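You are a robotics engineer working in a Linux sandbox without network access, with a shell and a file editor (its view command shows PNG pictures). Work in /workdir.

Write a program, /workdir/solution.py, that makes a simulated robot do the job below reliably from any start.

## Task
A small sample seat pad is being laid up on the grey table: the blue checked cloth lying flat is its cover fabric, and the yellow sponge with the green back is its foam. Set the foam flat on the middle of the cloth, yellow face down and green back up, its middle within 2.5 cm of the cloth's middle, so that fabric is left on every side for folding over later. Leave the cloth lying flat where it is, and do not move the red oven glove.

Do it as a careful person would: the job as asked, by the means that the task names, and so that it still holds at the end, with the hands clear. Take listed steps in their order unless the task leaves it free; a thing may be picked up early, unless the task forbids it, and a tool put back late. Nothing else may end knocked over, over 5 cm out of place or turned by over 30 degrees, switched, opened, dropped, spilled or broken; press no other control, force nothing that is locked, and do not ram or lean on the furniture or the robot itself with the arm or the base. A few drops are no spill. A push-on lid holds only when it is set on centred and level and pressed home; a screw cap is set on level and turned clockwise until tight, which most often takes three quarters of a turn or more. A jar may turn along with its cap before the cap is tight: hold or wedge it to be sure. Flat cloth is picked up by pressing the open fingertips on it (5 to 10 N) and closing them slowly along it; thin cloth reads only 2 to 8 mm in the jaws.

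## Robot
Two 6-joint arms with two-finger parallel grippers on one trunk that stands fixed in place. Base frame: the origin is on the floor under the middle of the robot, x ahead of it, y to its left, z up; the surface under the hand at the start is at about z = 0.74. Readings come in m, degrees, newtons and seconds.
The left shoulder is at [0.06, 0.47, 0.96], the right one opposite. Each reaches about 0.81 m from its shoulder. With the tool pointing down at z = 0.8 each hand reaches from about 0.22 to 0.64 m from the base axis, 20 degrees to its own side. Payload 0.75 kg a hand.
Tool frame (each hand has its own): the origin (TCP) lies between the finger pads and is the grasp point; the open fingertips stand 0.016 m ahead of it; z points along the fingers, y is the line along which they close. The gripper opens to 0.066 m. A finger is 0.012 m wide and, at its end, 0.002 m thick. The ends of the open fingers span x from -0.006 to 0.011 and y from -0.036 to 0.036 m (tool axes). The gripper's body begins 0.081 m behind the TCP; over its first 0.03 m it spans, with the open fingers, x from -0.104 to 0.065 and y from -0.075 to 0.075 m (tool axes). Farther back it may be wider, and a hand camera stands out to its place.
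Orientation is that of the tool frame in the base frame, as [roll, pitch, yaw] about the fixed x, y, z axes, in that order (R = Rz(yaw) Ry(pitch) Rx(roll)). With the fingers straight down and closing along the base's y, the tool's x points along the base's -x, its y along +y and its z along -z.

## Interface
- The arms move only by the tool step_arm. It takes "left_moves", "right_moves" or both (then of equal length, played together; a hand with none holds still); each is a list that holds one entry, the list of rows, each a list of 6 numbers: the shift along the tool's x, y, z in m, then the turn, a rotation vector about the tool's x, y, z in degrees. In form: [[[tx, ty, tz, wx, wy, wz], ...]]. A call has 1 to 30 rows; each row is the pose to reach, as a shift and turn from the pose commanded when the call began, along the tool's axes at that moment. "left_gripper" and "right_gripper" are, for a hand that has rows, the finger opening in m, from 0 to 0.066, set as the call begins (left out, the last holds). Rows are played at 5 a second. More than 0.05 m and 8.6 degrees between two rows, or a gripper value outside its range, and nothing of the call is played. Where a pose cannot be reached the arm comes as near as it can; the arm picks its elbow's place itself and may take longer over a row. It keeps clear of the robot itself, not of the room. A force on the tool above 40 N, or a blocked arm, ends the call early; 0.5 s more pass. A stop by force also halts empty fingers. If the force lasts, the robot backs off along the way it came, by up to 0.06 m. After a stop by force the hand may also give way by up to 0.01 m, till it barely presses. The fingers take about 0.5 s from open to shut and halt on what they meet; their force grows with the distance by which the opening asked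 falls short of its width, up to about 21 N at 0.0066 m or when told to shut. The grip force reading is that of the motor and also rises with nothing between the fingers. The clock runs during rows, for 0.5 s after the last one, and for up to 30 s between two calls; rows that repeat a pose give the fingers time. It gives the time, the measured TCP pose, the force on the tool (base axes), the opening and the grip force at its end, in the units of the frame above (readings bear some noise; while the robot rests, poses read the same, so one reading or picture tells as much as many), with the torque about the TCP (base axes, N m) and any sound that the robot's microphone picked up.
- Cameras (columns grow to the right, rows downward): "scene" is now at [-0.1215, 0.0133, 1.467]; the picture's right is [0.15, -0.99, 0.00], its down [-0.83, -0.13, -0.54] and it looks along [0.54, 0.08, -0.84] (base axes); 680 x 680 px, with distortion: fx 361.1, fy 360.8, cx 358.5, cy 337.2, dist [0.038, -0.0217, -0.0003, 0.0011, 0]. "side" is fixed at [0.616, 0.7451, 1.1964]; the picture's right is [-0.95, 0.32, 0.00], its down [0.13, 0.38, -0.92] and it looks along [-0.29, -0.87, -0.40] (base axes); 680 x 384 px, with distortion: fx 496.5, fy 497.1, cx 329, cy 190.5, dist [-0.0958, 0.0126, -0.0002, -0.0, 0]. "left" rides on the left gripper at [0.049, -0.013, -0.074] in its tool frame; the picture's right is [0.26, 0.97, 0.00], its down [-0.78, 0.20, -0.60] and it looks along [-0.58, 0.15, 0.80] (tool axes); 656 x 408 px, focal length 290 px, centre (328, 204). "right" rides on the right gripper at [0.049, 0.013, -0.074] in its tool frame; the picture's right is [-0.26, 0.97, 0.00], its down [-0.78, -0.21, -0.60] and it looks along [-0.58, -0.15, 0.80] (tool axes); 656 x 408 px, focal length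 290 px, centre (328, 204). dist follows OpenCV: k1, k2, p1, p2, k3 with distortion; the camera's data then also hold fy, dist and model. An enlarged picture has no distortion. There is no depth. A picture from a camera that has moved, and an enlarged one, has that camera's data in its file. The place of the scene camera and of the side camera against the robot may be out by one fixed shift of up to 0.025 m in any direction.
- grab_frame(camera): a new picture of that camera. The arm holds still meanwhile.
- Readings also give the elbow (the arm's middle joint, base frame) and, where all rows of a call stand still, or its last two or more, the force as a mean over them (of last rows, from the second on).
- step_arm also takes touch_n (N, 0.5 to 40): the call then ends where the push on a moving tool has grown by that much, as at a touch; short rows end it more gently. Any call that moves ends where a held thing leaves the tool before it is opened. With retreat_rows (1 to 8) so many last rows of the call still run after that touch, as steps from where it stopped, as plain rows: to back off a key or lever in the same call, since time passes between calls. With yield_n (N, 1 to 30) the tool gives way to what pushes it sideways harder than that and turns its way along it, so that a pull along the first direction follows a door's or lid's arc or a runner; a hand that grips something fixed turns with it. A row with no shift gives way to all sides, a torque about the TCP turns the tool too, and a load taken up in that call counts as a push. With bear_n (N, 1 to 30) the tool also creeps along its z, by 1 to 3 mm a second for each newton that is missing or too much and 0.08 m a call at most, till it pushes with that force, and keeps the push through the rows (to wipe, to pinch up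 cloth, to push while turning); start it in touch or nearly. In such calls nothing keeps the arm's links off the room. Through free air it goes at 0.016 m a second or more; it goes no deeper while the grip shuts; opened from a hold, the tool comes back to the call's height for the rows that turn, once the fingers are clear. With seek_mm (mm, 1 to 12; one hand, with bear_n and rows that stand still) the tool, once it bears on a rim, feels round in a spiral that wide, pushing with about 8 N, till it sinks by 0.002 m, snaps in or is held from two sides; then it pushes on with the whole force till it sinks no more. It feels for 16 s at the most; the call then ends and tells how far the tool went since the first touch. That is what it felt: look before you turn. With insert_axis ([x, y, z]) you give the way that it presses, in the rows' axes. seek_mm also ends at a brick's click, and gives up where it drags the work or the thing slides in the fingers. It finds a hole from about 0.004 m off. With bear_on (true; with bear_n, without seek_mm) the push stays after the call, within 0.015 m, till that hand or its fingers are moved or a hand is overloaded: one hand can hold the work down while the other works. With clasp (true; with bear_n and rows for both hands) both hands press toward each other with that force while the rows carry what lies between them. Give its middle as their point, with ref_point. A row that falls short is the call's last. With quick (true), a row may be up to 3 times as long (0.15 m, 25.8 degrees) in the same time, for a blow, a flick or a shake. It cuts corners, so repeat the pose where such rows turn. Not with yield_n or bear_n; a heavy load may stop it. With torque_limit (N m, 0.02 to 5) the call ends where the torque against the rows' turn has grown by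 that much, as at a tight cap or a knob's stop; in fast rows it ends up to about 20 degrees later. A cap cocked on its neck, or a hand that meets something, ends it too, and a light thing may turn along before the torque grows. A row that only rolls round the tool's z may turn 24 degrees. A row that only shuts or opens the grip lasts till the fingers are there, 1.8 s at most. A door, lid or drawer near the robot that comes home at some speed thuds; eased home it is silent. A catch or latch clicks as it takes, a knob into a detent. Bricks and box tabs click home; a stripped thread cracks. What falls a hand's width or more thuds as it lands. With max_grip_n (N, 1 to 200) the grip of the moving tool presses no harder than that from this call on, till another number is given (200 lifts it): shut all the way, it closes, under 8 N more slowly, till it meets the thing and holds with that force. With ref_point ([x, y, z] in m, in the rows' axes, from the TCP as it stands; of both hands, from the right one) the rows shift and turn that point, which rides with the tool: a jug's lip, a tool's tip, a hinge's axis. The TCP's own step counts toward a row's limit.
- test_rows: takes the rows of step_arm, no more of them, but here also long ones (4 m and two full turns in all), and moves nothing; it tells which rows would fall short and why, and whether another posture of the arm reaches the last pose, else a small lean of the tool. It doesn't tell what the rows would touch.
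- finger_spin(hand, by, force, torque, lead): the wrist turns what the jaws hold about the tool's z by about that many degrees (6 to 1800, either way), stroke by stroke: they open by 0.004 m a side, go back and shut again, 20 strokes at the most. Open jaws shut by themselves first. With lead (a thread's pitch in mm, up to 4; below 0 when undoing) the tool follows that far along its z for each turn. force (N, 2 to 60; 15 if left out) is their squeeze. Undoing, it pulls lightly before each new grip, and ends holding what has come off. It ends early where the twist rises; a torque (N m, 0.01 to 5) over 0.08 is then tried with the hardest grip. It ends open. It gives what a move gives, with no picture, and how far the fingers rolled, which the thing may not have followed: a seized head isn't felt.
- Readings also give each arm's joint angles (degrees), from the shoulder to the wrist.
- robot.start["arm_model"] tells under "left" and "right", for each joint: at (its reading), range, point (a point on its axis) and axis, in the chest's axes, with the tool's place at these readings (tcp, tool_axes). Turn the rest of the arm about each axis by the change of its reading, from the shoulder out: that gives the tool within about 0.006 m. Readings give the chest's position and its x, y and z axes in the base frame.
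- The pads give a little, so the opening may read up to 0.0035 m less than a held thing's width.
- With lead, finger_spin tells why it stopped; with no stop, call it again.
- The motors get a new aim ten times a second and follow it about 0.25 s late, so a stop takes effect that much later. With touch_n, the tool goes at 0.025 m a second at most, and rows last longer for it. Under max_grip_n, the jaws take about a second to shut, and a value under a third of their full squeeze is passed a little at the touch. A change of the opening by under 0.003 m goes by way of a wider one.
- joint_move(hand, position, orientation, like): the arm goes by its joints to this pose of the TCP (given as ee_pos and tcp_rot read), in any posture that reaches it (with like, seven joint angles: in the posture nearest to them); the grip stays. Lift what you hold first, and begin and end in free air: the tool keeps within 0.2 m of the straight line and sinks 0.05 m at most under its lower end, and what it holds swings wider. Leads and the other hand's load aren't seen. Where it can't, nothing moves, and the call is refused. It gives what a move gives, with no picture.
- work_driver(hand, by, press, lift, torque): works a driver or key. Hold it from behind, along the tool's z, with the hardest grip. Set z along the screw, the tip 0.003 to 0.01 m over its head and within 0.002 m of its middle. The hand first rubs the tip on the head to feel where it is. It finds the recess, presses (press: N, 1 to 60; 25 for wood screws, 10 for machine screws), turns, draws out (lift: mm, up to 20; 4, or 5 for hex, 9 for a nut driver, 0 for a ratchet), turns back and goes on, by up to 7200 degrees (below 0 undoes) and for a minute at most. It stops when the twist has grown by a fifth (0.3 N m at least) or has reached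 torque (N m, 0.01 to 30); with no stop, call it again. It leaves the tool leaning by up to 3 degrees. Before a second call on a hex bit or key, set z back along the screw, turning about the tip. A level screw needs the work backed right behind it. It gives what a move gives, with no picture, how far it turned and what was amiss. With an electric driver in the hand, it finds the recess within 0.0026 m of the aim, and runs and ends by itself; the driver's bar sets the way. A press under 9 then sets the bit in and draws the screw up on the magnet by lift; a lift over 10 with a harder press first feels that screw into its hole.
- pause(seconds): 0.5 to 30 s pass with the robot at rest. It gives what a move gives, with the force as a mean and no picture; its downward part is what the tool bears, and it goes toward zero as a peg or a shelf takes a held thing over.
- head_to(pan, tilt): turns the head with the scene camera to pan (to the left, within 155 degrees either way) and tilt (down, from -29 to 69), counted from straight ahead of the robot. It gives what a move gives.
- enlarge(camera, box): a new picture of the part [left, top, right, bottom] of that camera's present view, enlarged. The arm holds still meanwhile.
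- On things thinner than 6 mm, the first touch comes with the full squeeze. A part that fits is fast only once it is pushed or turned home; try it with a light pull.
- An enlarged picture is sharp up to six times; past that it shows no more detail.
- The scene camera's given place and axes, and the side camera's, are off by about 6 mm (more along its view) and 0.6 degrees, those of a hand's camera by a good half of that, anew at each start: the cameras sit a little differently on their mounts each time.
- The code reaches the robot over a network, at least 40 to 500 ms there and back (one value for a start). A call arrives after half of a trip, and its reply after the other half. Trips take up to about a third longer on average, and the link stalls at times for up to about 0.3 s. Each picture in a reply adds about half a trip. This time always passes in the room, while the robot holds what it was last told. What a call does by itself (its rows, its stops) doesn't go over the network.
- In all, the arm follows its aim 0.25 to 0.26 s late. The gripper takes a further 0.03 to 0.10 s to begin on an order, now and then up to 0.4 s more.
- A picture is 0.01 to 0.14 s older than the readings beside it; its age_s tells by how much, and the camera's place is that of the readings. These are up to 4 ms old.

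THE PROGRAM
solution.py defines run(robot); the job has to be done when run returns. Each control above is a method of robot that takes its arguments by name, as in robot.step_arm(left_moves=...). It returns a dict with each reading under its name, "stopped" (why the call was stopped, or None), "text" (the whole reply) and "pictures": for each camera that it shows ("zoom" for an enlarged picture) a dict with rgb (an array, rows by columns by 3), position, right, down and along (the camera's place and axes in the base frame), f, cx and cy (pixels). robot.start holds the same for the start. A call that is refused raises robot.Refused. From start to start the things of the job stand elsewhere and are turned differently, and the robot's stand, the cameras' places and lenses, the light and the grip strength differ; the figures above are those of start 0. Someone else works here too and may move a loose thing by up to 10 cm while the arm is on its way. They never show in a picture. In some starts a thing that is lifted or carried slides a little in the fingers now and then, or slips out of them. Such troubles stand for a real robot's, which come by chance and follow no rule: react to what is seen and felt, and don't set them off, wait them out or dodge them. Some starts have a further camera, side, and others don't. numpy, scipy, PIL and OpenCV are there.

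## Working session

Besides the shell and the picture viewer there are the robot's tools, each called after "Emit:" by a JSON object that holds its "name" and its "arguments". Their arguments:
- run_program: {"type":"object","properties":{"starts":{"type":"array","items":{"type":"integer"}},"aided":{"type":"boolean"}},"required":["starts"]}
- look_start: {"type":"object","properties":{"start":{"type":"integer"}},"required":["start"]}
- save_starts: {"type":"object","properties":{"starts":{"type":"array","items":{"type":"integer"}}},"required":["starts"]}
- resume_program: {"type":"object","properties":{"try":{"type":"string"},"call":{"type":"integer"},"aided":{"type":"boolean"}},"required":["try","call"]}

Start 0 reads:
time_s: 0.0
left_ee_pos: [0.3503, 0.0486, 0.9798]
left_tcp_rot: [179.3, -0.5, 180.0]
left_ft_force: [-0.8, -0.1, -0.6]
left_moment: [0.0, -0.05, 0.02]
left_gripper_width: 0.0656
left_gripper_force: 0.2
left_joint angles: [55.4, 33.4, 0.0, 56.3, 0.0, 91.2, 55.3]
left_elbow: [0.1817, 0.2917, 1.1787]
right_ee_pos: [0.4311, -0.3395, 0.9691]
right_tcp_rot: [-179.8, -0.6, -179.9]
right_ft_force: [0.1, 0.4, 0.2]
right_moment: [-0.01, 0.05, -0.01]
right_gripper_width: 0.0661
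right_gripper_force: 0.1
right_joint angles: [19.4, 9.1, 0.0, 96.0, 0.0, 75.6, 19.2]
right_elbow: [0.1585, -0.4351, 1.2477]
chest position: [-0.0002, 0.0001, 0.96]
chest axes: [[1.0, 0.0, 0.0], [0.0, 1.0, 0.0], [0.0, 0.0, 1.0]]
head pan, tilt: [8.8, 57.1]
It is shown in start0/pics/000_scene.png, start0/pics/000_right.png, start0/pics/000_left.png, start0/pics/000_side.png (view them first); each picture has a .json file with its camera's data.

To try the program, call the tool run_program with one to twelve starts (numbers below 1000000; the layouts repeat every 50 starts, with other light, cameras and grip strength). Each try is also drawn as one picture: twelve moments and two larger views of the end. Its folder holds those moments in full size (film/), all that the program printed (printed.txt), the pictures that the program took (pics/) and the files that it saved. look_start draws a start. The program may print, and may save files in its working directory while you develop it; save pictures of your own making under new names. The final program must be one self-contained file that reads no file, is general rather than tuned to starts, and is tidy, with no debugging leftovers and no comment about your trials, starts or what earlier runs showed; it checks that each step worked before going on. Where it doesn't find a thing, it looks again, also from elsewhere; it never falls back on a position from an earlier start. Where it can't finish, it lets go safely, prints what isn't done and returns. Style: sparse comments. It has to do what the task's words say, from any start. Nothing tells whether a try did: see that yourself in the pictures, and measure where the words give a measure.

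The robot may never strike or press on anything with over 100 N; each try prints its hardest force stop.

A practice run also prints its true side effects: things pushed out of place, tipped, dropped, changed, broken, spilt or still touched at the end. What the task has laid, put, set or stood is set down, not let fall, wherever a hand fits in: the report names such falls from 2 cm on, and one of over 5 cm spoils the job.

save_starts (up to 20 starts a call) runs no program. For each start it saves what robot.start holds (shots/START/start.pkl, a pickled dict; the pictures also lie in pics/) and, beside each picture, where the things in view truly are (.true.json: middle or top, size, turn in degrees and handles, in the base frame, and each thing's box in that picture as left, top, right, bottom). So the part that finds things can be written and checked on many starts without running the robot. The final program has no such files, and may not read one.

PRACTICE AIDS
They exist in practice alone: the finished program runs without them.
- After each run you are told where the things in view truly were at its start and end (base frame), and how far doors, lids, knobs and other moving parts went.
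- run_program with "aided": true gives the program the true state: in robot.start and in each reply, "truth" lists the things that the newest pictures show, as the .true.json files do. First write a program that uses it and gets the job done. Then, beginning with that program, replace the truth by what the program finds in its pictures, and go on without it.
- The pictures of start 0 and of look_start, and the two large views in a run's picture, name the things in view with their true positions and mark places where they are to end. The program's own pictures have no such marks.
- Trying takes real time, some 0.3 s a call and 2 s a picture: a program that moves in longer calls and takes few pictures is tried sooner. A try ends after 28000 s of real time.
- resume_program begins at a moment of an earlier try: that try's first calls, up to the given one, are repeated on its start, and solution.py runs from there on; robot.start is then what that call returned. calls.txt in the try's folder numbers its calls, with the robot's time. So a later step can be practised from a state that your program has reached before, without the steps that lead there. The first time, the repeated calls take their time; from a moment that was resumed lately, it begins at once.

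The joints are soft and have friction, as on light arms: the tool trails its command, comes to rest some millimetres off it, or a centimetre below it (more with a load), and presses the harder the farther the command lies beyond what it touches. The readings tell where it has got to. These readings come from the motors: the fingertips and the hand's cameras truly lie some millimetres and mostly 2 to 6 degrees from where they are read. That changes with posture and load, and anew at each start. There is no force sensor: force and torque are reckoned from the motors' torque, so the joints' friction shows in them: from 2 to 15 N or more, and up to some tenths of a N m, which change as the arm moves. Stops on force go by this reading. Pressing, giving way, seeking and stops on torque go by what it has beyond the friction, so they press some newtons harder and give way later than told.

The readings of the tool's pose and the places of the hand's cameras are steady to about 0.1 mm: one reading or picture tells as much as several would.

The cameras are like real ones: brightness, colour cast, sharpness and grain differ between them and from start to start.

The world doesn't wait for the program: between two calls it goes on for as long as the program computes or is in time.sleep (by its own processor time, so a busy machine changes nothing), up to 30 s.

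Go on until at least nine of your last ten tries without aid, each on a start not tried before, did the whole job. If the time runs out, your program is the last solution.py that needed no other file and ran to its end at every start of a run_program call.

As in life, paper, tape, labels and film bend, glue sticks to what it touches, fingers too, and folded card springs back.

```bash
cd /workdir && ls -laR . | head -50 && cat start0/pics/*.json
```

```text
.:
total 16
drwxr-xr-x  4 agent agent 4096 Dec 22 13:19 .
drwxr-xr-x 22 root  root  4096 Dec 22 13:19 ..
drwxr-xr-x  2 agent agent 4096 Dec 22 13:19 pics
drwxr-xr-x  3 agent agent 4096 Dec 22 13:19 start0

./pics:
total 8
drwxr-xr-x 2 agent agent 4096 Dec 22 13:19 .
drwxr-xr-x 4 agent agent 4096 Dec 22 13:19 ..

./start0:
total 12
drwxr-xr-x 3 agent agent 4096 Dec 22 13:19 .
drwxr-xr-x 4 agent agent 4096 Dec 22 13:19 ..
drwxr-xr-x 2 agent agent 4096 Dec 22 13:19 pics

./start0/pics:
total 1424
drwxr-xr-x 2 agent agent   4096 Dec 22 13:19 .
drwxr-xr-x 3 agent agent   4096 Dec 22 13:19 ..
-rw-r--r-- 1 agent agent    195 Jan  1  1970 000_left.json
-rw-r--r-- 1 agent agent 313955 Jan  1  1970 000_left.png
-rw-r--r-- 1 agent agent    200 Jan  1  1970 000_right.json
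-rw-r--r-- 1 agent agent 306119 Jan  1  1970 000_right.png
-rw-r--r-- 1 agent agent    272 Jan  1  1970 000_scene.json
-rw-r--r-- 1 agent agent 490397 Jan  1  1970 000_scene.png
-rw-r--r-- 1 agent agent    272 Jan  1  1970 000_side.json
-rw-r--r-- 1 agent agent 316962 Jan  1  1970 000_side.png
{"position": [0.302, 0.0351, 1.0544], "right": [-0.2548, 0.9669, 0.0139], "down": [0.7806, 0.1971, 0.5932], "along": [0.5708, 0.162, -0.805], "f": 290.4, "cx": 328.0, "cy": 204.0, "age_s": 0.024}{"position": [0.3835, -0.3265, 1.0428], "right": [0.2546, 0.967, -0.0069], "down": [0.7821, -0.2017, 0.5897], "along": [0.5688, -0.1556, -0.8076], "f": 290.4, "cx": 328.0, "cy": 204.0, "age_s": 0.046}{"position": [-0.1215, 0.0133, 1.467], "right": [0.1538, -0.9881, 0.0], "down": [-0.83, -0.1292, -0.5425], "along": [0.5361, 0.0835, -0.84], "f": 361.1, "cx": 358.5, "cy": 337.2, "fy": 360.8, "dist": [0.038, -0.0217, -0.0003, 0.0011, 0], "model": "radial", "age_s": 0.029}{"position": [0.616, 0.7451, 1.1964], "right": [-0.947, 0.3214, 0.0], "down": [0.1279, 0.377, -0.9173], "along": [-0.2948, -0.8687, -0.3981], "f": 496.5, "cx": 329.0, "cy": 190.5, "fy": 497.1, "dist": [-0.0958, 0.0126, -0.0002, -0.0, 0], "model": "radial", "age_s": 0.045}
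```

View /workdir/start0/pics/000_scene.png

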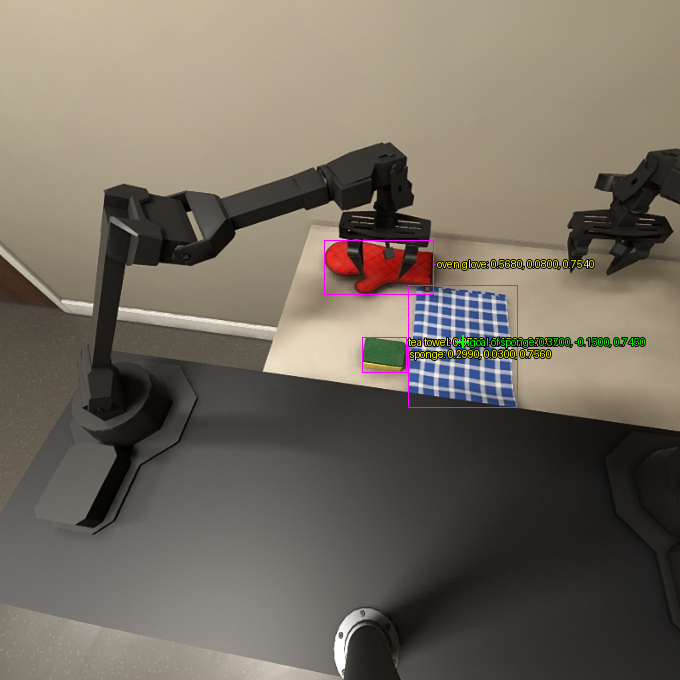

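View /workdir/start0/pics/000_right.png

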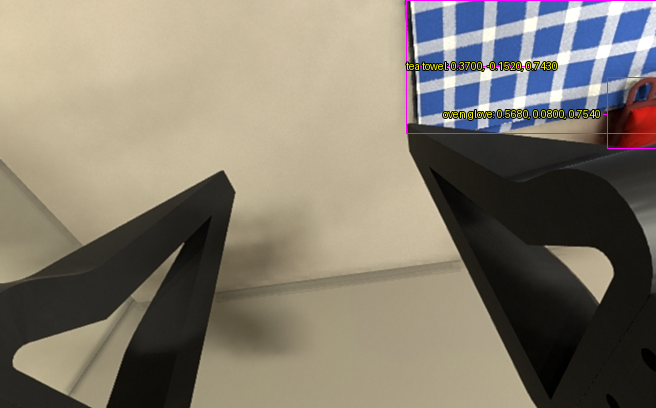

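View /workdir/start0/pics/000_left.png

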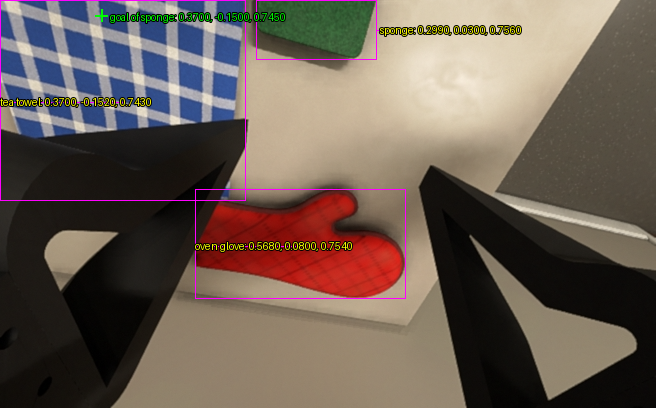

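View /workdir/start0/pics/000_side.png

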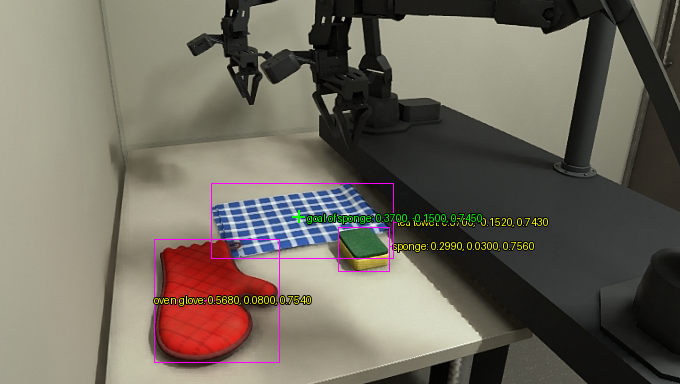

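Emit:
{"name": "save_starts", "arguments": {"starts": [0,1,2,3,4,5,6,7,8,9,10,11,12,13,14,15,16,17,18,19]}}

```text
shots/0: start.pkl, pics/000_scene.true.json, pics/000_right.true.json, pics/000_left.true.json, pics/000_side.true.json
shots/1: start.pkl, pics/000_scene.true.json, pics/000_right.true.json, pics/000_left.true.json, pics/000_side.true.json
shots/2: start.pkl, pics/000_scene.true.json, pics/000_right.true.json, pics/000_left.true.json, pics/000_side.true.json
shots/3: start.pkl, pics/000_scene.true.json, pics/000_right.true.json, pics/000_left.true.json, pics/000_side.true.json
shots/4: start.pkl, pics/000_scene.true.json, pics/000_right.true.json, pics/000_left.true.json, pics/000_side.true.json
shots/5: start.pkl, pics/000_scene.true.json, pics/000_right.true.json, pics/000_left.true.json, pics/000_side.true.json
shots/6: start.pkl, pics/000_scene.true.json, pics/000_right.true.json, pics/000_left.true.json, pics/000_side.true.json
shots/7: start.pkl, pics/000_scene.true.json, pics/000_right.true.json, pics/000_left.true.json, pics/000_side.true.json
shots/8: start.pkl, pics/000_scene.true.json, pics/000_right.true.json, pics/000_left.true.json, pics/000_side.true.json
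shots/9: start.pkl, pics/000_scene.true.json, pics/000_right.true.json, pics/000_left.true.json, pics/000_side.true.json
shots/10: start.pkl, pics/000_scene.true.json, pics/000_right.true.json, pics/000_left.true.json, pics/000_side.true.json
shots/11: start.pkl, pics/000_scene.true.json, pics/000_right.true.json, pics/000_left.true.json, pics/000_side.true.json
shots/12: start.pkl, pics/000_scene.true.json, pics/000_right.true.json, pics/000_left.true.json, pics/000_side.true.json
shots/13: start.pkl, pics/000_scene.true.json, pics/000_right.true.json, pics/000_left.true.json, pics/000_side.true.json
shots/14: start.pkl, pics/000_scene.true.json, pics/000_right.true.json, pics/000_left.true.json, pics/000_side.true.json
shots/15: start.pkl, pics/000_scene.true.json, pics/000_right.true.json, pics/000_left.true.json, pics/000_side.true.json
shots/16: start.pkl, pics/000_scene.true.json, pics/000_right.true.json, pics/000_left.true.json, pics/000_side.true.json
shots/17: start.pkl, pics/000_scene.true.json, pics/000_right.true.json, pics/000_left.true.json, pics/000_side.true.json
shots/18: start.pkl, pics/000_scene.true.json, pics/000_right.true.json, pics/000_left.true.json, pics/000_side.true.json
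shots/19: start.pkl, pics/000_scene.true.json, pics/000_right.true.json, pics/000_left.true.json, pics/000_side.true.json
```

```bash
cd /workdir && cat shots/0/pics/000_scene.true.json; echo; python3 -c "
import pickle
d=pickle.load(open('shots/0/start.pkl','rb'))
for k,v in d.items():
    if k=='pictures':
        for c,p in v.items(): print(c,{a:(b if a!='rgb' else b.shape) for a,b in p.items()})
    else: print(k,repr(v))
"; nproc; python3 -c "import cv2,scipy,numpy;print(cv2.__version__,scipy.__version__,numpy.__version__)"; ls shots/1/pics
```

```text
{"time_s": 0.0, "things": [{"name": "sponge", "centre": [0.299, 0.03, 0.756], "corners": [[0.269, 0.075, 0.743], [0.269, -0.015, 0.743], [0.329, -0.015, 0.743], [0.329, 0.075, 0.769]], "top_z": 0.772, "box": [362, 337, 406, 372]}, {"name": "staff table", "top": [0.43, -0.225, 0.74], "size": [1.0, 0.56], "yaw": 90.0}, {"name": "tea towel", "centre": [0.37, -0.152, 0.743], "corners": [[0.204, -0.034, 0.741], [0.206, -0.262, 0.742], [0.537, -0.266, 0.741], [0.532, -0.035, 0.741]], "top_z": 0.756, "own_corners": [[0.537, -0.266, 0.741], [0.535, -0.261, 0.743], [0.528, -0.262, 0.744], [0.524, -0.262, 0.746]], "lies_open": 0.26, "box": [408, 285, 517, 407]}, {"name": "oven glove", "centre": [0.568, 0.08, 0.754], "size": [0.292, 0.18, 0.028], "yaw": 90.0, "tilt": 0, "foot_top_z": [0.74, 0.768], "box": [324, 240, 433, 294]}]}
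stopped None
text 'time_s: 0.0\nleft_ee_pos: [0.3503, 0.0486, 0.9798]\nleft_tcp_rot: [179.3, -0.5, 180.0]\nleft_ft_force: [-0.8, -0.1, -0.6]\nleft_moment: [0.0, -0.05, 0.02]\nleft_gripper_width: 0.0656\nleft_gripper_force: 0.2\nleft_joint angles: [55.4, 33.4, 0.0, 56.3, 0.0, 91.2, 55.3]\nleft_elbow: [0.1817, 0.2917, 1.1787]\nright_ee_pos: [0.4311, -0.3395, 0.9691]\nright_tcp_rot: [-179.8, -0.6, -179.9]\nright_ft_force: [0.1, 0.4, 0.2]\nright_moment: [-0.01, 0.05, -0.01]\nright_gripper_width: 0.0661\nright_gripper_force: 0.1\nright_joint angles: [19.4, 9.1, 0.0, 96.0, 0.0, 75.6, 19.2]\nright_elbow: [0.1585, -0.4351, 1.2477]\nchest position: [-0.0002, 0.0001, 0.96]\nchest axes: [[1.0, 0.0, 0.0], [0.0, 1.0, 0.0], [0.0, 0.0, 1.0]]\nhead pan, tilt: [8.8, 57.1]'
time_s 0.0
left_ee_pos [0.3503, 0.0486, 0.9798]
left_tcp_rot [179.3, -0.5, 180.0]
left_ft_force [-0.8, -0.1, -0.6]
left_moment [0.0, -0.05, 0.02]
left_gripper_width 0.0656
left_gripper_force 0.2
left_joint angles [55.4, 33.4, 0.0, 56.3, 0.0, 91.2, 55.3]
left_elbow [0.1817, 0.2917, 1.1787]
right_ee_pos [0.4311, -0.3395, 0.9691]
right_tcp_rot [-179.8, -0.6, -179.9]
right_ft_force [0.1, 0.4, 0.2]
right_moment [-0.01, 0.05, -0.01]
right_gripper_width 0.0661
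right_gripper_force 0.1
right_joint angles [19.4, 9.1, 0.0, 96.0, 0.0, 75.6, 19.2]
right_elbow [0.1585, -0.4351, 1.2477]
chest position [-0.0002, 0.0001, 0.96]
chest axes [[1.0, 0.0, 0.0], [0.0, 1.0, 0.0], [0.0, 0.0, 1.0]]
head pan, tilt [8.8, 57.1]
scene {'position': array([-0.1215,  0.0133,  1.467 ]), 'right': array([ 0.1538, -0.9881,  0.    ]), 'down': array([-0.83  , -0.1292, -0.5425]), 'along': array([ 0.5361,  0.0835, -0.84  ]), 'f': 361.1, 'cx': 358.5, 'cy': 337.2, 'fy': 360.8, 'dist': array([ 0.038 , -0.0217, -0.0003,  0.0011,  0.    ]), 'model': 'radial', 'age_s': 0.029, 'rgb': (680, 680, 3)}
right {'position': array([ 0.3835, -0.3265,  1.0428]), 'right': array([ 0.2546,  0.967 , -0.0069]), 'down': array([ 0.7821, -0.2017,  0.5897]), 'along': array([ 0.5688, -0.1556, -0.8076]), 'f': 290.4, 'cx': 328.0, 'cy': 204.0, 'age_s': 0.046, 'rgb': (408, 656, 3)}
left {'position': array([0.302 , 0.0351, 1.0544]), 'right': array([-0.2548,  0.9669,  0.0139]), 'down': array([0.7806, 0.1971, 0.5932]), 'along': array([ 0.5708,  0.162 , -0.805 ]), 'f': 290.4, 'cx': 328.0, 'cy': 204.0, 'age_s': 0.024, 'rgb': (408, 656, 3)}
side {'position': array([0.616 , 0.7451, 1.1964]), 'right': array([-0.947 ,  0.3214,  0.    ]), 'down': array([ 0.1279,  0.377 , -0.9173]), 'along': array([-0.2948, -0.8687, -0.3981]), 'f': 496.5, 'cx': 329.0, 'cy': 190.5, 'fy': 497.1, 'dist': array([-0.0958,  0.0126, -0.0002, -0.    ,  0.    ]), 'model': 'radial', 'age_s': 0.045, 'rgb': (384, 680, 3)}
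arm_model {'left': {'at': [55.41, 33.37, 0.0, 56.29, 0.04, 91.23, 55.32], 'range': [[-175.0, 175.0], [-104.0, 70.0], [0.0, 0.0], [2.0, 178.0], [-175.0, 175.0], [-105.0, 126.0], [-175.0, 175.0]], 'point': [[0.06, 0.47, -0.048], [0.06, 0.47, 0.0], [0.06, 0.47, 0.0], [0.1819, 0.2932, 0.2178], [0.2954, 0.1285, 0.2189], [0.3522, 0.0462, 0.2195], [0.3512, 0.0475, 0.1148]], 'axis': [[0.0, 0.0, -1.0], [0.8233, 0.5677, 0.0], [0.0, 0.0, 0.0], [0.8233, 0.5677, 0.0], [-0.5677, 0.8232, -0.0058], [0.8233, 0.5677, -0.0007], [0.0095, -0.0125, 0.9999]], 'slides': [False, False, False, False, False, False, False], 'tcp': [0.3504, 0.0487, 0.0198], 'tool_axes': [[-1.0, 0.0007, 0.0087], [0.0008, 0.9999, 0.0125], [-0.0087, 0.0125, -0.9999]]}, 'right': {'at': [19.36, 9.1, 0.0, 95.99, 0.0, 75.64, 19.21], 'range': [[-175.0, 175.0], [-104.0, 70.0], [0.0, 0.0], [2.0, 178.0], [-175.0, 175.0], [-105.0, 126.0], [-175.0, 175.0]], 'point': [[0.06, -0.47, -0.0481], [0.06, -0.47, 0.0], [0.06, -0.47, 0.0], [0.1602, -0.4348, 0.2868], [0.3424, -0.3708, 0.2348], [0.4335, -0.3388, 0.2087], [0.4323, -0.3392, 0.104]], 'axis': [[0.0, 0.0, 1.0], [-0.3315, 0.9434, 0.0], [0.0, 0.0, 0.0], [-0.3315, 0.9434, 0.0], [0.9109, 0.3201, -0.2602], [-0.3315, 0.9434, 0.0], [-0.0119, -0.0042, -0.9999]], 'slides': [False, False, False, False, False, False, False], 'tcp': [0.4312, -0.3396, 0.009], 'tool_axes': [[-0.9999, -0.0017, 0.0111], [-0.0018, 1.0, -0.0041], [-0.0111, -0.0042, -0.9999]]}}
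2
4.12.0 1.16.1 2.3.5
000_left.json
000_left.png
000_left.true.json
000_right.json
000_right.png
000_right.true.json
000_scene.json
000_scene.png
000_scene.true.json
000_side.json
000_side.png
000_side.true.json
```

Emit:
{"name": "save_starts", "arguments": {"starts": [20,21,22,23,24,25,26,27,28,29,30,31,32,33,34,35,36,37,38,39]}}

```text
shots/20: start.pkl, pics/000_scene.true.json, pics/000_right.true.json, pics/000_left.true.json, pics/000_side.true.json
shots/21: start.pkl, pics/000_scene.true.json, pics/000_right.true.json, pics/000_left.true.json, pics/000_side.true.json
shots/22: start.pkl, pics/000_scene.true.json, pics/000_right.true.json, pics/000_left.true.json, pics/000_side.true.json
shots/23: start.pkl, pics/000_scene.true.json, pics/000_right.true.json, pics/000_left.true.json, pics/000_side.true.json
shots/24: start.pkl, pics/000_scene.true.json, pics/000_right.true.json, pics/000_left.true.json, pics/000_side.true.json
shots/25: start.pkl, pics/000_scene.true.json, pics/000_right.true.json, pics/000_left.true.json, pics/000_side.true.json
shots/26: start.pkl, pics/000_scene.true.json, pics/000_right.true.json, pics/000_left.true.json, pics/000_side.true.json
shots/27: start.pkl, pics/000_scene.true.json, pics/000_right.true.json, pics/000_left.true.json, pics/000_side.true.json
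shots/28: start.pkl, pics/000_scene.true.json, pics/000_right.true.json, pics/000_left.true.json, pics/000_side.true.json
shots/29: start.pkl, pics/000_scene.true.json, pics/000_right.true.json, pics/000_left.true.json, pics/000_side.true.json
shots/30: start.pkl, pics/000_scene.true.json, pics/000_right.true.json, pics/000_left.true.json, pics/000_side.true.json
shots/31: start.pkl, pics/000_scene.true.json, pics/000_right.true.json, pics/000_left.true.json, pics/000_side.true.json
shots/32: start.pkl, pics/000_scene.true.json, pics/000_right.true.json, pics/000_left.true.json, pics/000_side.true.json
shots/33: start.pkl, pics/000_scene.true.json, pics/000_right.true.json, pics/000_left.true.json, pics/000_side.true.json
shots/34: start.pkl, pics/000_scene.true.json, pics/000_right.true.json, pics/000_left.true.json, pics/000_side.true.json
shots/35: start.pkl, pics/000_scene.true.json, pics/000_right.true.json, pics/000_left.true.json, pics/000_side.true.json
shots/36: start.pkl, pics/000_scene.true.json, pics/000_right.true.json, pics/000_left.true.json, pics/000_side.true.json
shots/37: start.pkl, pics/000_scene.true.json, pics/000_right.true.json, pics/000_left.true.json, pics/000_side.true.json
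shots/38: start.pkl, pics/000_scene.true.json, pics/000_right.true.json, pics/000_left.true.json, pics/000_side.true.json
shots/39: start.pkl, pics/000_scene.true.json, pics/000_right.true.json, pics/000_left.true.json, pics/000_side.true.json
```

```bash
cd /workdir && mkdir -p dev && cat > dev/ov.py <<'E'
import pickle,json,glob,sys,numpy as np,cv2
ss=sorted(int(p.split('/')[1]) for p in glob.glob('shots/*/start.pkl'))
ims=[]
for s in ss:
    d=pickle.load(open(f'shots/{s}/start.pkl','rb'))
    t=json.load(open(f'shots/{s}/pics/000_scene.true.json'))
    print(s,list(d['pictures']),d['head pan, tilt'],d['left_ee_pos'],d['right_ee_pos'],d['chest position'])
    for x in t['things']:
        print('    ',{k:v for k,v in x.items() if k not in('own_corners','box')})
    im=d['pictures']['scene']['rgb'][:,:,::-1].copy()
    im=cv2.resize(im,(480,480))
    cv2.putText(im,str(s),(10,30),0,1,(0,255,255),2)
    ims.append(im)
for i in range(0,len(ims),12):
    g=ims[i:i+12]
    while len(g)<12:g.append(g[0]*0)
    cv2.imwrite(f'dev/ov{i//12}.jpg',np.vstack([np.hstack(g[j:j+4]) for j in (0,4,8)]))
E
python3 dev/ov.py | cut -c1-260 | head -110
```

```text
0 ['scene', 'right', 'left', 'side'] [8.8, 57.1] [0.3503, 0.0486, 0.9798] [0.4311, -0.3395, 0.9691] [-0.0002, 0.0001, 0.96]
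     {'name': 'sponge', 'centre': [0.299, 0.03, 0.756], 'corners': [[0.269, 0.075, 0.743], [0.269, -0.015, 0.743], [0.329, -0.015, 0.743], [0.329, 0.075, 0.769]], 'top_z': 0.772}
     {'name': 'staff table', 'top': [0.43, -0.225, 0.74], 'size': [1.0, 0.56], 'yaw': 90.0}
     {'name': 'tea towel', 'centre': [0.37, -0.152, 0.743], 'corners': [[0.204, -0.034, 0.741], [0.206, -0.262, 0.742], [0.537, -0.266, 0.741], [0.532, -0.035, 0.741]], 'top_z': 0.756, 'lies_open': 0.26}
     {'name': 'oven glove', 'centre': [0.568, 0.08, 0.754], 'size': [0.292, 0.18, 0.028], 'yaw': 90.0, 'tilt': 0, 'foot_top_z': [0.74, 0.768]}
1 ['scene', 'right', 'left', 'side'] [-15.5, 67.2] [0.3685, 0.197, 0.9643] [0.2838, -0.0581, 0.9598] [-0.0, -0.0001, 0.96]
     {'name': 'sponge', 'centre': [0.411, 0.243, 0.756], 'corners': [[0.381, 0.288, 0.743], [0.381, 0.198, 0.743], [0.441, 0.198, 0.743], [0.441, 0.288, 0.769]], 'top_z': 0.772}
     {'name': 'staff table', 'top': [0.43, -0.175, 0.74], 'size': [1.0, 0.56], 'yaw': 90.0}
     {'name': 'tea towel', 'centre': [0.37, -0.102, 0.743], 'corners': [[0.204, 0.016, 0.741], [0.206, -0.212, 0.742], [0.537, -0.216, 0.741], [0.532, 0.016, 0.741]], 'top_z': 0.756, 'lies_open': 0.26}
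     {'name': 'oven glove', 'centre': [0.568, 0.125, 0.754], 'size': [0.292, 0.18, 0.028], 'yaw': 90.0, 'tilt': 0, 'foot_top_z': [0.74, 0.768]}
2 ['scene', 'right', 'left', 'side'] [-10.7, 64.4] [0.3336, 0.1196, 1.0241] [0.3822, -0.1695, 0.9725] [0.0001, -0.0001, 0.9598]
     {'name': 'sponge', 'centre': [0.298, 0.003, 0.756], 'corners': [[0.268, 0.048, 0.743], [0.268, -0.042, 0.743], [0.328, -0.042, 0.769], [0.328, 0.048, 0.769]], 'top_z': 0.772}
     {'name': 'staff table', 'top': [0.48, -0.125, 0.74], 'size': [1.0, 0.56], 'yaw': 90.0}
     {'name': 'tea towel', 'centre': [0.418, -0.051, 0.751], 'corners': [[0.259, 0.063, 0.773], [0.254, -0.155, 0.741], [0.585, -0.161, 0.741], [0.559, 0.053, 0.784]], 'top_z': 0.785, 'lies_open': 0.25}
     {'name': 'oven glove', 'centre': [0.618, 0.064, 0.754], 'size': [0.292, 0.18, 0.028], 'yaw': 90.0, 'tilt': 0, 'foot_top_z': [0.74, 0.768]}
3 ['scene', 'right', 'left', 'side'] [-13.9, 64.9] [0.412, 0.4209, 0.9629] [0.2878, -0.0285, 0.9968] [-0.0001, -0.0, 0.9599]
     {'name': 'sponge', 'centre': [0.345, 0.314, 0.756], 'corners': [[0.315, 0.359, 0.743], [0.315, 0.269, 0.743], [0.375, 0.269, 0.743], [0.375, 0.359, 0.769]], 'top_z': 0.772}
     {'name': 'staff table', 'top': [0.43, -0.125, 0.74], 'size': [1.0, 0.56], 'yaw': 90.0}
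     {'name': 'tea towel', 'centre': [0.37, -0.052, 0.743], 'corners': [[0.204, 0.066, 0.741], [0.206, -0.162, 0.742], [0.537, -0.166, 0.741], [0.532, 0.066, 0.741]], 'top_z': 0.756, 'lies_open': 0.26}
     {'name': 'oven glove', 'centre': [0.535, 0.229, 0.754], 'size': [0.292, 0.18, 0.028], 'yaw': 90.0, 'tilt': 0, 'foot_top_z': [0.74, 0.768]}
4 ['scene', 'right', 'left', 'side'] [-10.0, 50.3] [0.3411, 0.242, 0.9835] [0.2868, -0.0389, 0.9481] [0.0, 0.0, 0.9601]
     {'name': 'sponge', 'centre': [0.392, 0.197, 0.756], 'corners': [[0.362, 0.242, 0.743], [0.362, 0.152, 0.743], [0.422, 0.152, 0.743], [0.422, 0.242, 0.769]], 'top_z': 0.772}
     {'name': 'staff table', 'top': [0.48, -0.125, 0.74], 'size': [1.0, 0.56], 'yaw': 90.0}
     {'name': 'tea towel', 'centre': [0.42, -0.052, 0.743], 'corners': [[0.254, 0.066, 0.741], [0.256, -0.162, 0.742], [0.587, -0.166, 0.741], [0.582, 0.065, 0.741]], 'top_z': 0.756, 'lies_open': 0.26}
     {'name': 'oven glove', 'centre': [0.618, 0.288, 0.754], 'size': [0.292, 0.18, 0.028], 'yaw': 90.0, 'tilt': 0, 'foot_top_z': [0.74, 0.768]}
5 ['scene', 'right', 'left', 'side'] [-14.1, 63.3] [0.3238, 0.1441, 1.0408] [0.3191, -0.154, 1.0403] [0.0, -0.0001, 0.96]
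     {'name': 'sponge', 'centre': [0.297, 0.104, 0.756], 'corners': [[0.267, 0.149, 0.743], [0.267, 0.059, 0.743], [0.327, 0.059, 0.743], [0.327, 0.149, 0.769]], 'top_z': 0.772}
     {'name': 'staff table', 'top': [0.53, -0.175, 0.74], 'size': [1.0, 0.56], 'yaw': 90.0}
     {'name': 'tea towel', 'centre': [0.47, -0.102, 0.743], 'corners': [[0.304, 0.016, 0.741], [0.306, -0.212, 0.742], [0.637, -0.216, 0.741], [0.632, 0.015, 0.741]], 'top_z': 0.756, 'lies_open': 0.26}
     {'name': 'oven glove', 'centre': [0.514, 0.179, 0.754], 'size': [0.292, 0.18, 0.028], 'yaw': 90.0, 'tilt': 0, 'foot_top_z': [0.74, 0.768]}
6 ['scene', 'right', 'left', 'side'] [-18.4, 63.5] [0.4089, 0.0867, 0.9507] [0.3721, -0.2553, 1.0526] [0.0, -0.0001, 0.96]
     {'name': 'sponge', 'centre': [0.326, 0.012, 0.756], 'corners': [[0.296, 0.057, 0.743], [0.296, -0.033, 0.769], [0.356, -0.033, 0.768], [0.356, 0.057, 0.769]], 'top_z': 0.772}
     {'name': 'staff table', 'top': [0.43, -0.175, 0.74], 'size': [1.0, 0.56], 'yaw': 90.0}
     {'name': 'oven glove', 'centre': [0.568, 0.126, 0.754], 'size': [0.292, 0.18, 0.028], 'yaw': 90.0, 'tilt': 0, 'foot_top_z': [0.74, 0.768]}
     {'name': 'tea towel', 'centre': [0.37, -0.099, 0.748], 'corners': [[0.219, 0.022, 0.741], [0.205, -0.206, 0.741], [0.536, -0.211, 0.741], [0.526, 0.015, 0.758]], 'top_z': 0.782, 'lies_open': 0.25}
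7 ['scene', 'right', 'left', 'side'] [-19.5, 68.8] [0.4028, 0.1113, 0.9533] [0.3642, -0.2058, 1.0327] [-0.0002, 0.0001, 0.96]
     {'name': 'sponge', 'centre': [0.313, 0.003, 0.756], 'corners': [[0.283, 0.048, 0.743], [0.283, -0.042, 0.743], [0.343, -0.042, 0.768], [0.343, 0.048, 0.769]], 'top_z': 0.772}
     {'name': 'staff table', 'top': [0.48, -0.175, 0.74], 'size': [1.0, 0.56], 'yaw': 90.0}
     {'name': 'tea towel', 'centre': [0.418, -0.1, 0.748], 'corners': [[0.261, 0.015, 0.773], [0.254, -0.207, 0.741], [0.584, -0.212, 0.741], [0.579, 0.012, 0.741]], 'top_z': 0.783, 'lies_open': 0.25}
     {'name': 'oven glove', 'centre': [0.618, 0.097, 0.754], 'size': [0.292, 0.18, 0.028], 'yaw': 90.0, 'tilt': 0, 'foot_top_z': [0.74, 0.768]}
8 ['scene', 'right', 'left', 'side'] [-18.6, 61.5] [0.3326, 0.1213, 1.025] [0.3296, -0.1297, 1.0287] [-0.0, -0.0, 0.9601]
     {'name': 'sponge', 'centre': [0.435, 0.046, 0.761], 'corners': [[0.405, 0.091, 0.753], [0.407, 0.0, 0.768], [0.465, 0.0, 0.768], [0.465, 0.092, 0.753]], 'top_z': 0.781}
     {'name': 'staff table', 'top': [0.48, -0.175, 0.74], 'size': [1.0, 0.56], 'yaw': 90.0}
     {'name': 'tea towel', 'centre': [0.42, -0.094, 0.747], 'corners': [[0.261, 0.026, 0.741], [0.254, -0.202, 0.743], [0.585, -0.211, 0.741], [0.571, 0.026, 0.76]], 'top_z': 0.786, 'lies_open': 0.25}
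     {'name': 'oven glove', 'centre': [0.618, 0.135, 0.754], 'size': [0.292, 0.18, 0.028], 'yaw': 90.0, 'tilt': 0, 'foot_top_z': [0.74, 0.768]}
9 ['scene', 'right', 'left', 'side'] [-4.3, 52.6] [0.3727, 0.1902, 0.992] [0.3377, -0.1045, 1.018] [-0.0, -0.0, 0.9601]
     {'name': 'sponge', 'centre': [0.32, 0.162, 0.756], 'corners': [[0.29, 0.207, 0.743], [0.29, 0.117, 0.743], [0.35, 0.117, 0.743], [0.35, 0.207, 0.769]], 'top_z': 0.772}
     {'name': 'staff table', 'top': [0.48, -0.225, 0.74], 'size': [1.0, 0.56], 'yaw': 90.0}
     {'name': 'tea towel', 'centre': [0.42, -0.152, 0.743], 'corners': [[0.254, -0.034, 0.741], [0.256, -0.262, 0.742], [0.587, -0.266, 0.741], [0.582, -0.035, 0.741]], 'top_z': 0.756, 'lies_open': 0.26}
     {'name': 'oven glove', 'centre': [0.674, 0.129, 0.754], 'size': [0.292, 0.18, 0.028], 'yaw': 90.0, 'tilt': 0, 'foot_top_z': [0.74, 0.768]}
10 ['scene', 'right', 'left', 'side'] [-20.4, 68.8] [0.2848, 0.0559, 1.0515] [0.4091, -0.2538, 0.9773] [-0.0, 0.0, 0.9599]
     {'name': 'sponge', 'centre': [0.404, -0.01, 0.756], 'corners': [[0.374, 0.035, 0.743], [0.374, -0.055, 0.768], [0.434, -0.055, 0.769], [0.434, 0.035, 0.743]], 'top_z': 0.772}
     {'name': 'staff table', 'top': [0.43, -0.175, 0.74], 'size': [1.0, 0.56], 'yaw': 90.0}
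     {'name': 'tea towel', 'centre': [0.371, -0.099, 0.749], 'corners': [[0.213, 0.021, 0.741], [0.208, -0.207, 0.742], [0.538, -0.208, 0.741], [0.519, 0.013, 0.747]], 'top_z': 0.781, 'lies_open': 0.25}
     {'name': 'oven glove', 'centre': [0.568, 0.059, 0.754], 'size': [0.292, 0.18, 0.028], 'yaw': 90.0, 'tilt': 0, 'foot_top_z': [0.74, 0.768]}
11 ['scene', 'right', 'left', 'side'] [-17.8, 68.3] [0.3562, 0.2185, 0.9891] [0.3962, -0.132, 0.9728] [0.0001, 0.0, 0.96]
     {'name': 'sponge', 'centre': [0.31, 0.154, 0.756], 'corners': [[0.28, 0.199, 0.743], [0.28, 0.109, 0.743], [0.34, 0.109, 0.743], [0.34, 0.199, 0.769]], 'top_z': 0.772}
     {'name': 'staff table', 'top': [0.43, -0.175, 0.74], 'size': [1.0, 0.56], 'yaw': 90.0}
     {'name': 'tea towel', 'centre': [0.373, -0.1, 0.744], 'corners': [[0.209, 0.019, 0.742], [0.208, -0.209, 0.742], [0.539, -0.213, 0.741], [0.529, 0.015, 0.767]], 'top_z': 0.77, 'lies_open': 0.26}
     {'name': 'oven glove', 'centre': [0.568, 0.051, 0.754], 'size': [0.292, 0.18, 0.028], 'yaw': 90.0, 'tilt': 0, 'foot_top_z': [0.74, 0.768]}
12 ['scene', 'right', 'left', 'side'] [-16.0, 57.5] [0.3997, 0.2725, 1.0145] [0.2788, -0.0785, 1.0378] [-0.0001, 0.0001, 0.9601]
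     {'name': 'sponge', 'centre': [0.305, 0.186, 0.756], 'corners': [[0.275, 0.231, 0.743], [0.275, 0.141, 0.743], [0.335, 0.141, 0.743], [0.335, 0.231, 0.769]], 'top_z': 0.772}
     {'name': 'staff table', 'top': [0.48, -0.175, 0.74], 'size': [1.0, 0.56], 'yaw': 90.0}
     {'name': 'tea towel', 'centre': [0.421, -0.1, 0.743], 'corners': [[0.256, 0.017, 0.741], [0.256, -0.211, 0.742], [0.587, -0.216, 0.741], [0.575, 0.019, 0.755]], 'top_z': 0.766, 'lies_open': 0.26}
     {'name': 'oven glove', 'centre': [0.618, 0.145, 0.754], 'size': [0.292, 0.18, 0.028], 'yaw': 90.0, 'tilt': 0, 'foot_top_z': [0.74, 0.768]}
13 ['scene', 'right', 'left', 'side'] [-13.7, 56.3] [0.352, 0.2261, 1.0131] [0.2802, -0.0742, 1.0278] [0.0, -0.0001, 0.96]
     {'name': 'sponge', 'centre': [0.313, 0.152, 0.756], 'corners': [[0.283, 0.197, 0.743], [0.283, 0.107, 0.743], [0.343, 0.107, 0.743], [0.343, 0.197, 0.769]], 'top_z': 0.772}
     {'name': 'staff table', 'top': [0.43, -0.125, 0.74], 'size': [1.0, 0.56], 'yaw': 90.0}
     {'name': 'tea towel', 'centre': [0.37, -0.052, 0.743], 'corners': [[0.204, 0.066, 0.741], [0.206, -0.162, 0.742], [0.537, -0.166, 0.741], [0.532, 0.066, 0.741]], 'top_z': 0.756, 'lies_open': 0.26}
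     {'name': 'oven glove', 'centre': [0.602, 0.229, 0.754], 'size': [0.292, 0.18, 0.028], 'yaw': 90.0, 'tilt': 0, 'foot_top_z': [0.74, 0.768]}
14 ['scene', 'right', 'left', 'side'] [-7.2, 49.8] [0.4335, 0.335, 1.0327] [0.2792, -0.0762, 0.9522] [-0.0001, 0.0001, 0.96]
     {'name': 'sponge', 'centre': [0.314, 0.132, 0.76], 'corners': [[0.281, 0.176, 0.753], [0.283, 0.087, 0.749], [0.345, 0.088, 0.767], [0.343, 0.177, 0.772]], 'top_z': 0.781}
     {'name': 'staff table', 'top': [0.53, -0.075, 0.74], 'size': [1.0, 0.56], 'yaw': 90.0}
     {'name': 'tea towel', 'centre': [0.466, 0.002, 0.748], 'corners': [[0.308, 0.113, 0.772], [0.303, -0.108, 0.741], [0.633, -0.106, 0.741], [0.618, 0.11, 0.781]], 'top_z': 0.79, 'lies_open': 0.26}
15 ['scene', 'right', 'left', 'side'] [-15.9, 65.7] [0.3678, 0.1989, 1.0326] [0.2827, -0.0643, 1.0205] [-0.0001, 0.0001, 0.9601]
     {'name': 'sponge', 'centre': [0.305, 0.228, 0.756], 'corners': [[0.275, 0.273, 0.743], [0.275, 0.183, 0.743], [0.335, 0.183, 0.743], [0.335, 0.273, 0.769]], 'top_z': 0.772}
     {'name': 'staff table', 'top': [0.43, -0.175, 0.74], 'size': [1.0, 0.56], 'yaw': 90.0}
     {'name': 'tea towel', 'centre': [0.37, -0.102, 0.743], 'corners': [[0.204, 0.016, 0.741], [0.206, -0.212, 0.742], [0.537, -0.216, 0.741], [0.532, 0.016, 0.741]], 'top_z': 0.756, 'lies_open': 0.26}
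     {'name': 'oven glove', 'centre': [0.66, 0.179, 0.754], 'size': [0.292, 0.18, 0.028], 'yaw': 91.0, 'tilt': 0, 'foot_top_z': [0.74, 0.768]}
16 ['scene', 'right', 'left', 'side'] [-7.2, 66.0] [0.4309, 0.3118, 0.955] [0.2807, -0.0719, 0.9438] [0.0001, 0.0, 0.9599]
     {'name': 'sponge', 'centre': [0.361, 0.159, 0.758], 'corners': [[0.331, 0.204, 0.769], [0.332, 0.114, 0.762], [0.391, 0.114, 0.761], [0.391, 0.204, 0.769]], 'top_z': 0.776}
     {'name': 'staff table', 'top': [0.53, -0.075, 0.74], 'size': [1.0, 0.56], 'yaw': 90.0}
     {'name': 'tea towel', 'centre': [0.47, -0.001, 0.743], 'corners': [[0.306, 0.115, 0.741], [0.306, -0.112, 0.742], [0.637, -0.115, 0.741], [0.632, 0.116, 0.741]], 'top_z': 0.756, 'lies_open': 0.26}
     {'name': 'oven glove', 'centre': [0.668, 0.249, 0.754], 'size': [0.292, 0.18, 0.028], 'yaw': 90.0, 'tilt': 0, 'foot_top_z': [0.74, 0.768]}
17 ['scene', 'right', 'left', 'side'] [-17.5, 54.2] [0.4092, 0.3399, 0.9556] [0.3407, -0.0951, 1.0065] [0.0001, 0.0001, 0.9599]
     {'name': 'sponge', 'centre': [0.33, 0.278, 0.756], 'corners': [[0.3, 0.323, 0.743], [0.3, 0.233, 0.743], [0.36, 0.233, 0.743], [0.36, 0.323, 0.769]], 'top_z': 0.772}
     {'name': 'staff table', 'top': [0.48, -0.175, 0.74], 'size': [1.0, 0.56], 'yaw': 90.0}
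     {'name': 'tea towel', 'centre': [0.42, -0.102, 0.743], 'corners': [[0.254, 0.016, 0.741], [0.256, -0.212, 0.742], [0.587, -0.216, 0.741], [0.582, 0.015, 0.741]], 'top_z': 0.756, 'lies_open': 0.26}
     {'name': 'oven glove', 'centre': [0.552, 0.179, 0.754], 'size': [0.292, 0.18, 0.028], 'yaw': 90.0, 'tilt': 0, 'foot_top_z': [0.74, 0.768]}
18 ['scene', 'right', 'left', 'side'] [-16.3, 66.5] [0.3534, 0.0169, 0.9752] [0.4079, -0.4141, 0.9606] [-0.0001, 0.0001, 0.9601]
     {'name': 'staff table', 'top': [0.48, -0.175, 0.74], 'size': [1.0, 0.56], 'yaw': 90.0}
     {'name': 'tea towel', 'centre': [0.416, -0.103, 0.753], 'corners': [[0.253, 0.007, 0.741], [0.268, -0.21, 0.757], [0.58, -0.214, 0.741], [0.56, -0.001, 0.788]], 'top_z': 0.789, 'lies_open': 0.24}
     {'name': 'oven glove', 'centre': [0.618, -0.003, 0.754], 'size': [0.292, 0.18, 0.028], 'yaw': 90.0, 'tilt': 0, 'foot_top_z': [0.74, 0.768]}
19 ['scene', 'right', 'left', 'side'] [-3.4, 55.3] [0.4033, 0.1101, 0.9508] [0.3139, -0.1642, 1.0446] [0.0001, 0.0001, 0.9601]
     {'name': 'sponge', 'centre': [0.391, 0.152, 0.756], 'corners': [[0.361, 0.197, 0.743], [0.361, 0.107, 0.743], [0.421, 0.107, 0.743], [0.421, 0.197, 0.769]], 'top_z': 0.772}
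     {'name': 'staff table', 'top': [0.63, -0.275, 0.74], 'size': [1.0, 0.56], 'yaw': 90.0}
     {'name': 'oven glove', 'centre': [0.676, 0.079, 0.754], 'size': [0.292, 0.18, 0.028], 'yaw': 90.0, 'tilt': 0, 'foot_top_z': [0.74, 0.768]}
     {'name': 'tea towel', 'centre': [0.57, -0.202, 0.743], 'corners': [[0.404, -0.084, 0.741], [0.406, -0.312, 0.742], [0.737, -0.316, 0.741], [0.732, -0.085, 0.741]], 'top_z': 0.756, 'lies_open': 0.26}
20 ['scene', 'right', 'left', 'side'] [-19.9, 57.3] [0.357, 0.2178, 0.9853] [0.3368, -0.1085, 0.98] [0.0, -0.0002, 0.9598]
     {'name': 'sponge', 'centre': [0.358, 0.178, 0.756], 'corners': [[0.328, 0.223, 0.743], [0.328, 0.133, 0.743], [0.388, 0.133, 0.743], [0.388, 0.223, 0.769]], 'top_z': 0.772}
     {'name': 'staff table', 'top': [0.43, -0.175, 0.74], 'size': [1.0, 0.56], 'yaw': 90.0}
     {'name': 'tea towel', 'centre': [0.37, -0.102, 0.743], 'corners': [[0.204, 0.016, 0.741], [0.206, -0.212, 0.742], [0.537, -0.216, 0.741], [0.532, 0.015, 0.741]], 'top_z': 0.756, 'lies_open': 0.26}
     {'name': 'oven glove', 'centre': [0.568, 0.237, 0.754], 'size': [0.292, 0.18, 0.028], 'yaw': 90.0, 'tilt': 0, 'foot_top_z': [0.74, 0.768]}
21 ['scene', 'right', 'left', 'side'] [-11.2, 62.6] [0.4025, 0.276, 1.0291] [0.2805, -0.071, 0.9488] [0.0, -0.0001, 0.96]
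     {'name': 'sponge', 'centre': [0.352, 0.139, 0.756], 'corners': [[0.322, 0.184, 0.743], [0.322, 0.094, 0.743], [0.382, 0.094, 0.743], [0.382, 0.184, 0.769]], 'top_z': 0.772}
     {'name': 'staff table', 'top': [0.43, -0.125, 0.74], 'size': [1.0, 0.56], 'yaw': 90.0}
     {'name': 'tea towel', 'centre': [0.372, -0.051, 0.746], 'corners': [[0.207, 0.067, 0.741], [0.208, -0.161, 0.741], [0.539, -0.161, 0.741], [0.524, 0.062, 0.773]], 'top_z': 0.784, 'lies_open': 0.25}
     {'name': 'oven glove', 'centre': [0.568, 0.038, 0.754], 'size': [0.292, 0.18, 0.028], 'yaw': 90.0, 'tilt': 0, 'foot_top_z': [0.74, 0.768]}
22 ['scene', 'right', 'left', 'side'] [0.9, 51.3] [0.3362, 0.1131, 1.0413] [0.3238, -0.143, 1.0321] [0.0002, -0.0, 0.9598]
     {'name': 'sponge', 'centre': [0.308, 0.126, 0.756], 'corners': [[0.278, 0.171, 0.743], [0.278, 0.081, 0.743], [0.338, 0.081, 0.743], [0.338, 0.171, 0.769]], 'top_z': 0.772}Exception ignored on flushing sys.stdout:
BrokenPipeError: [Errno 32] Broken pipe
```

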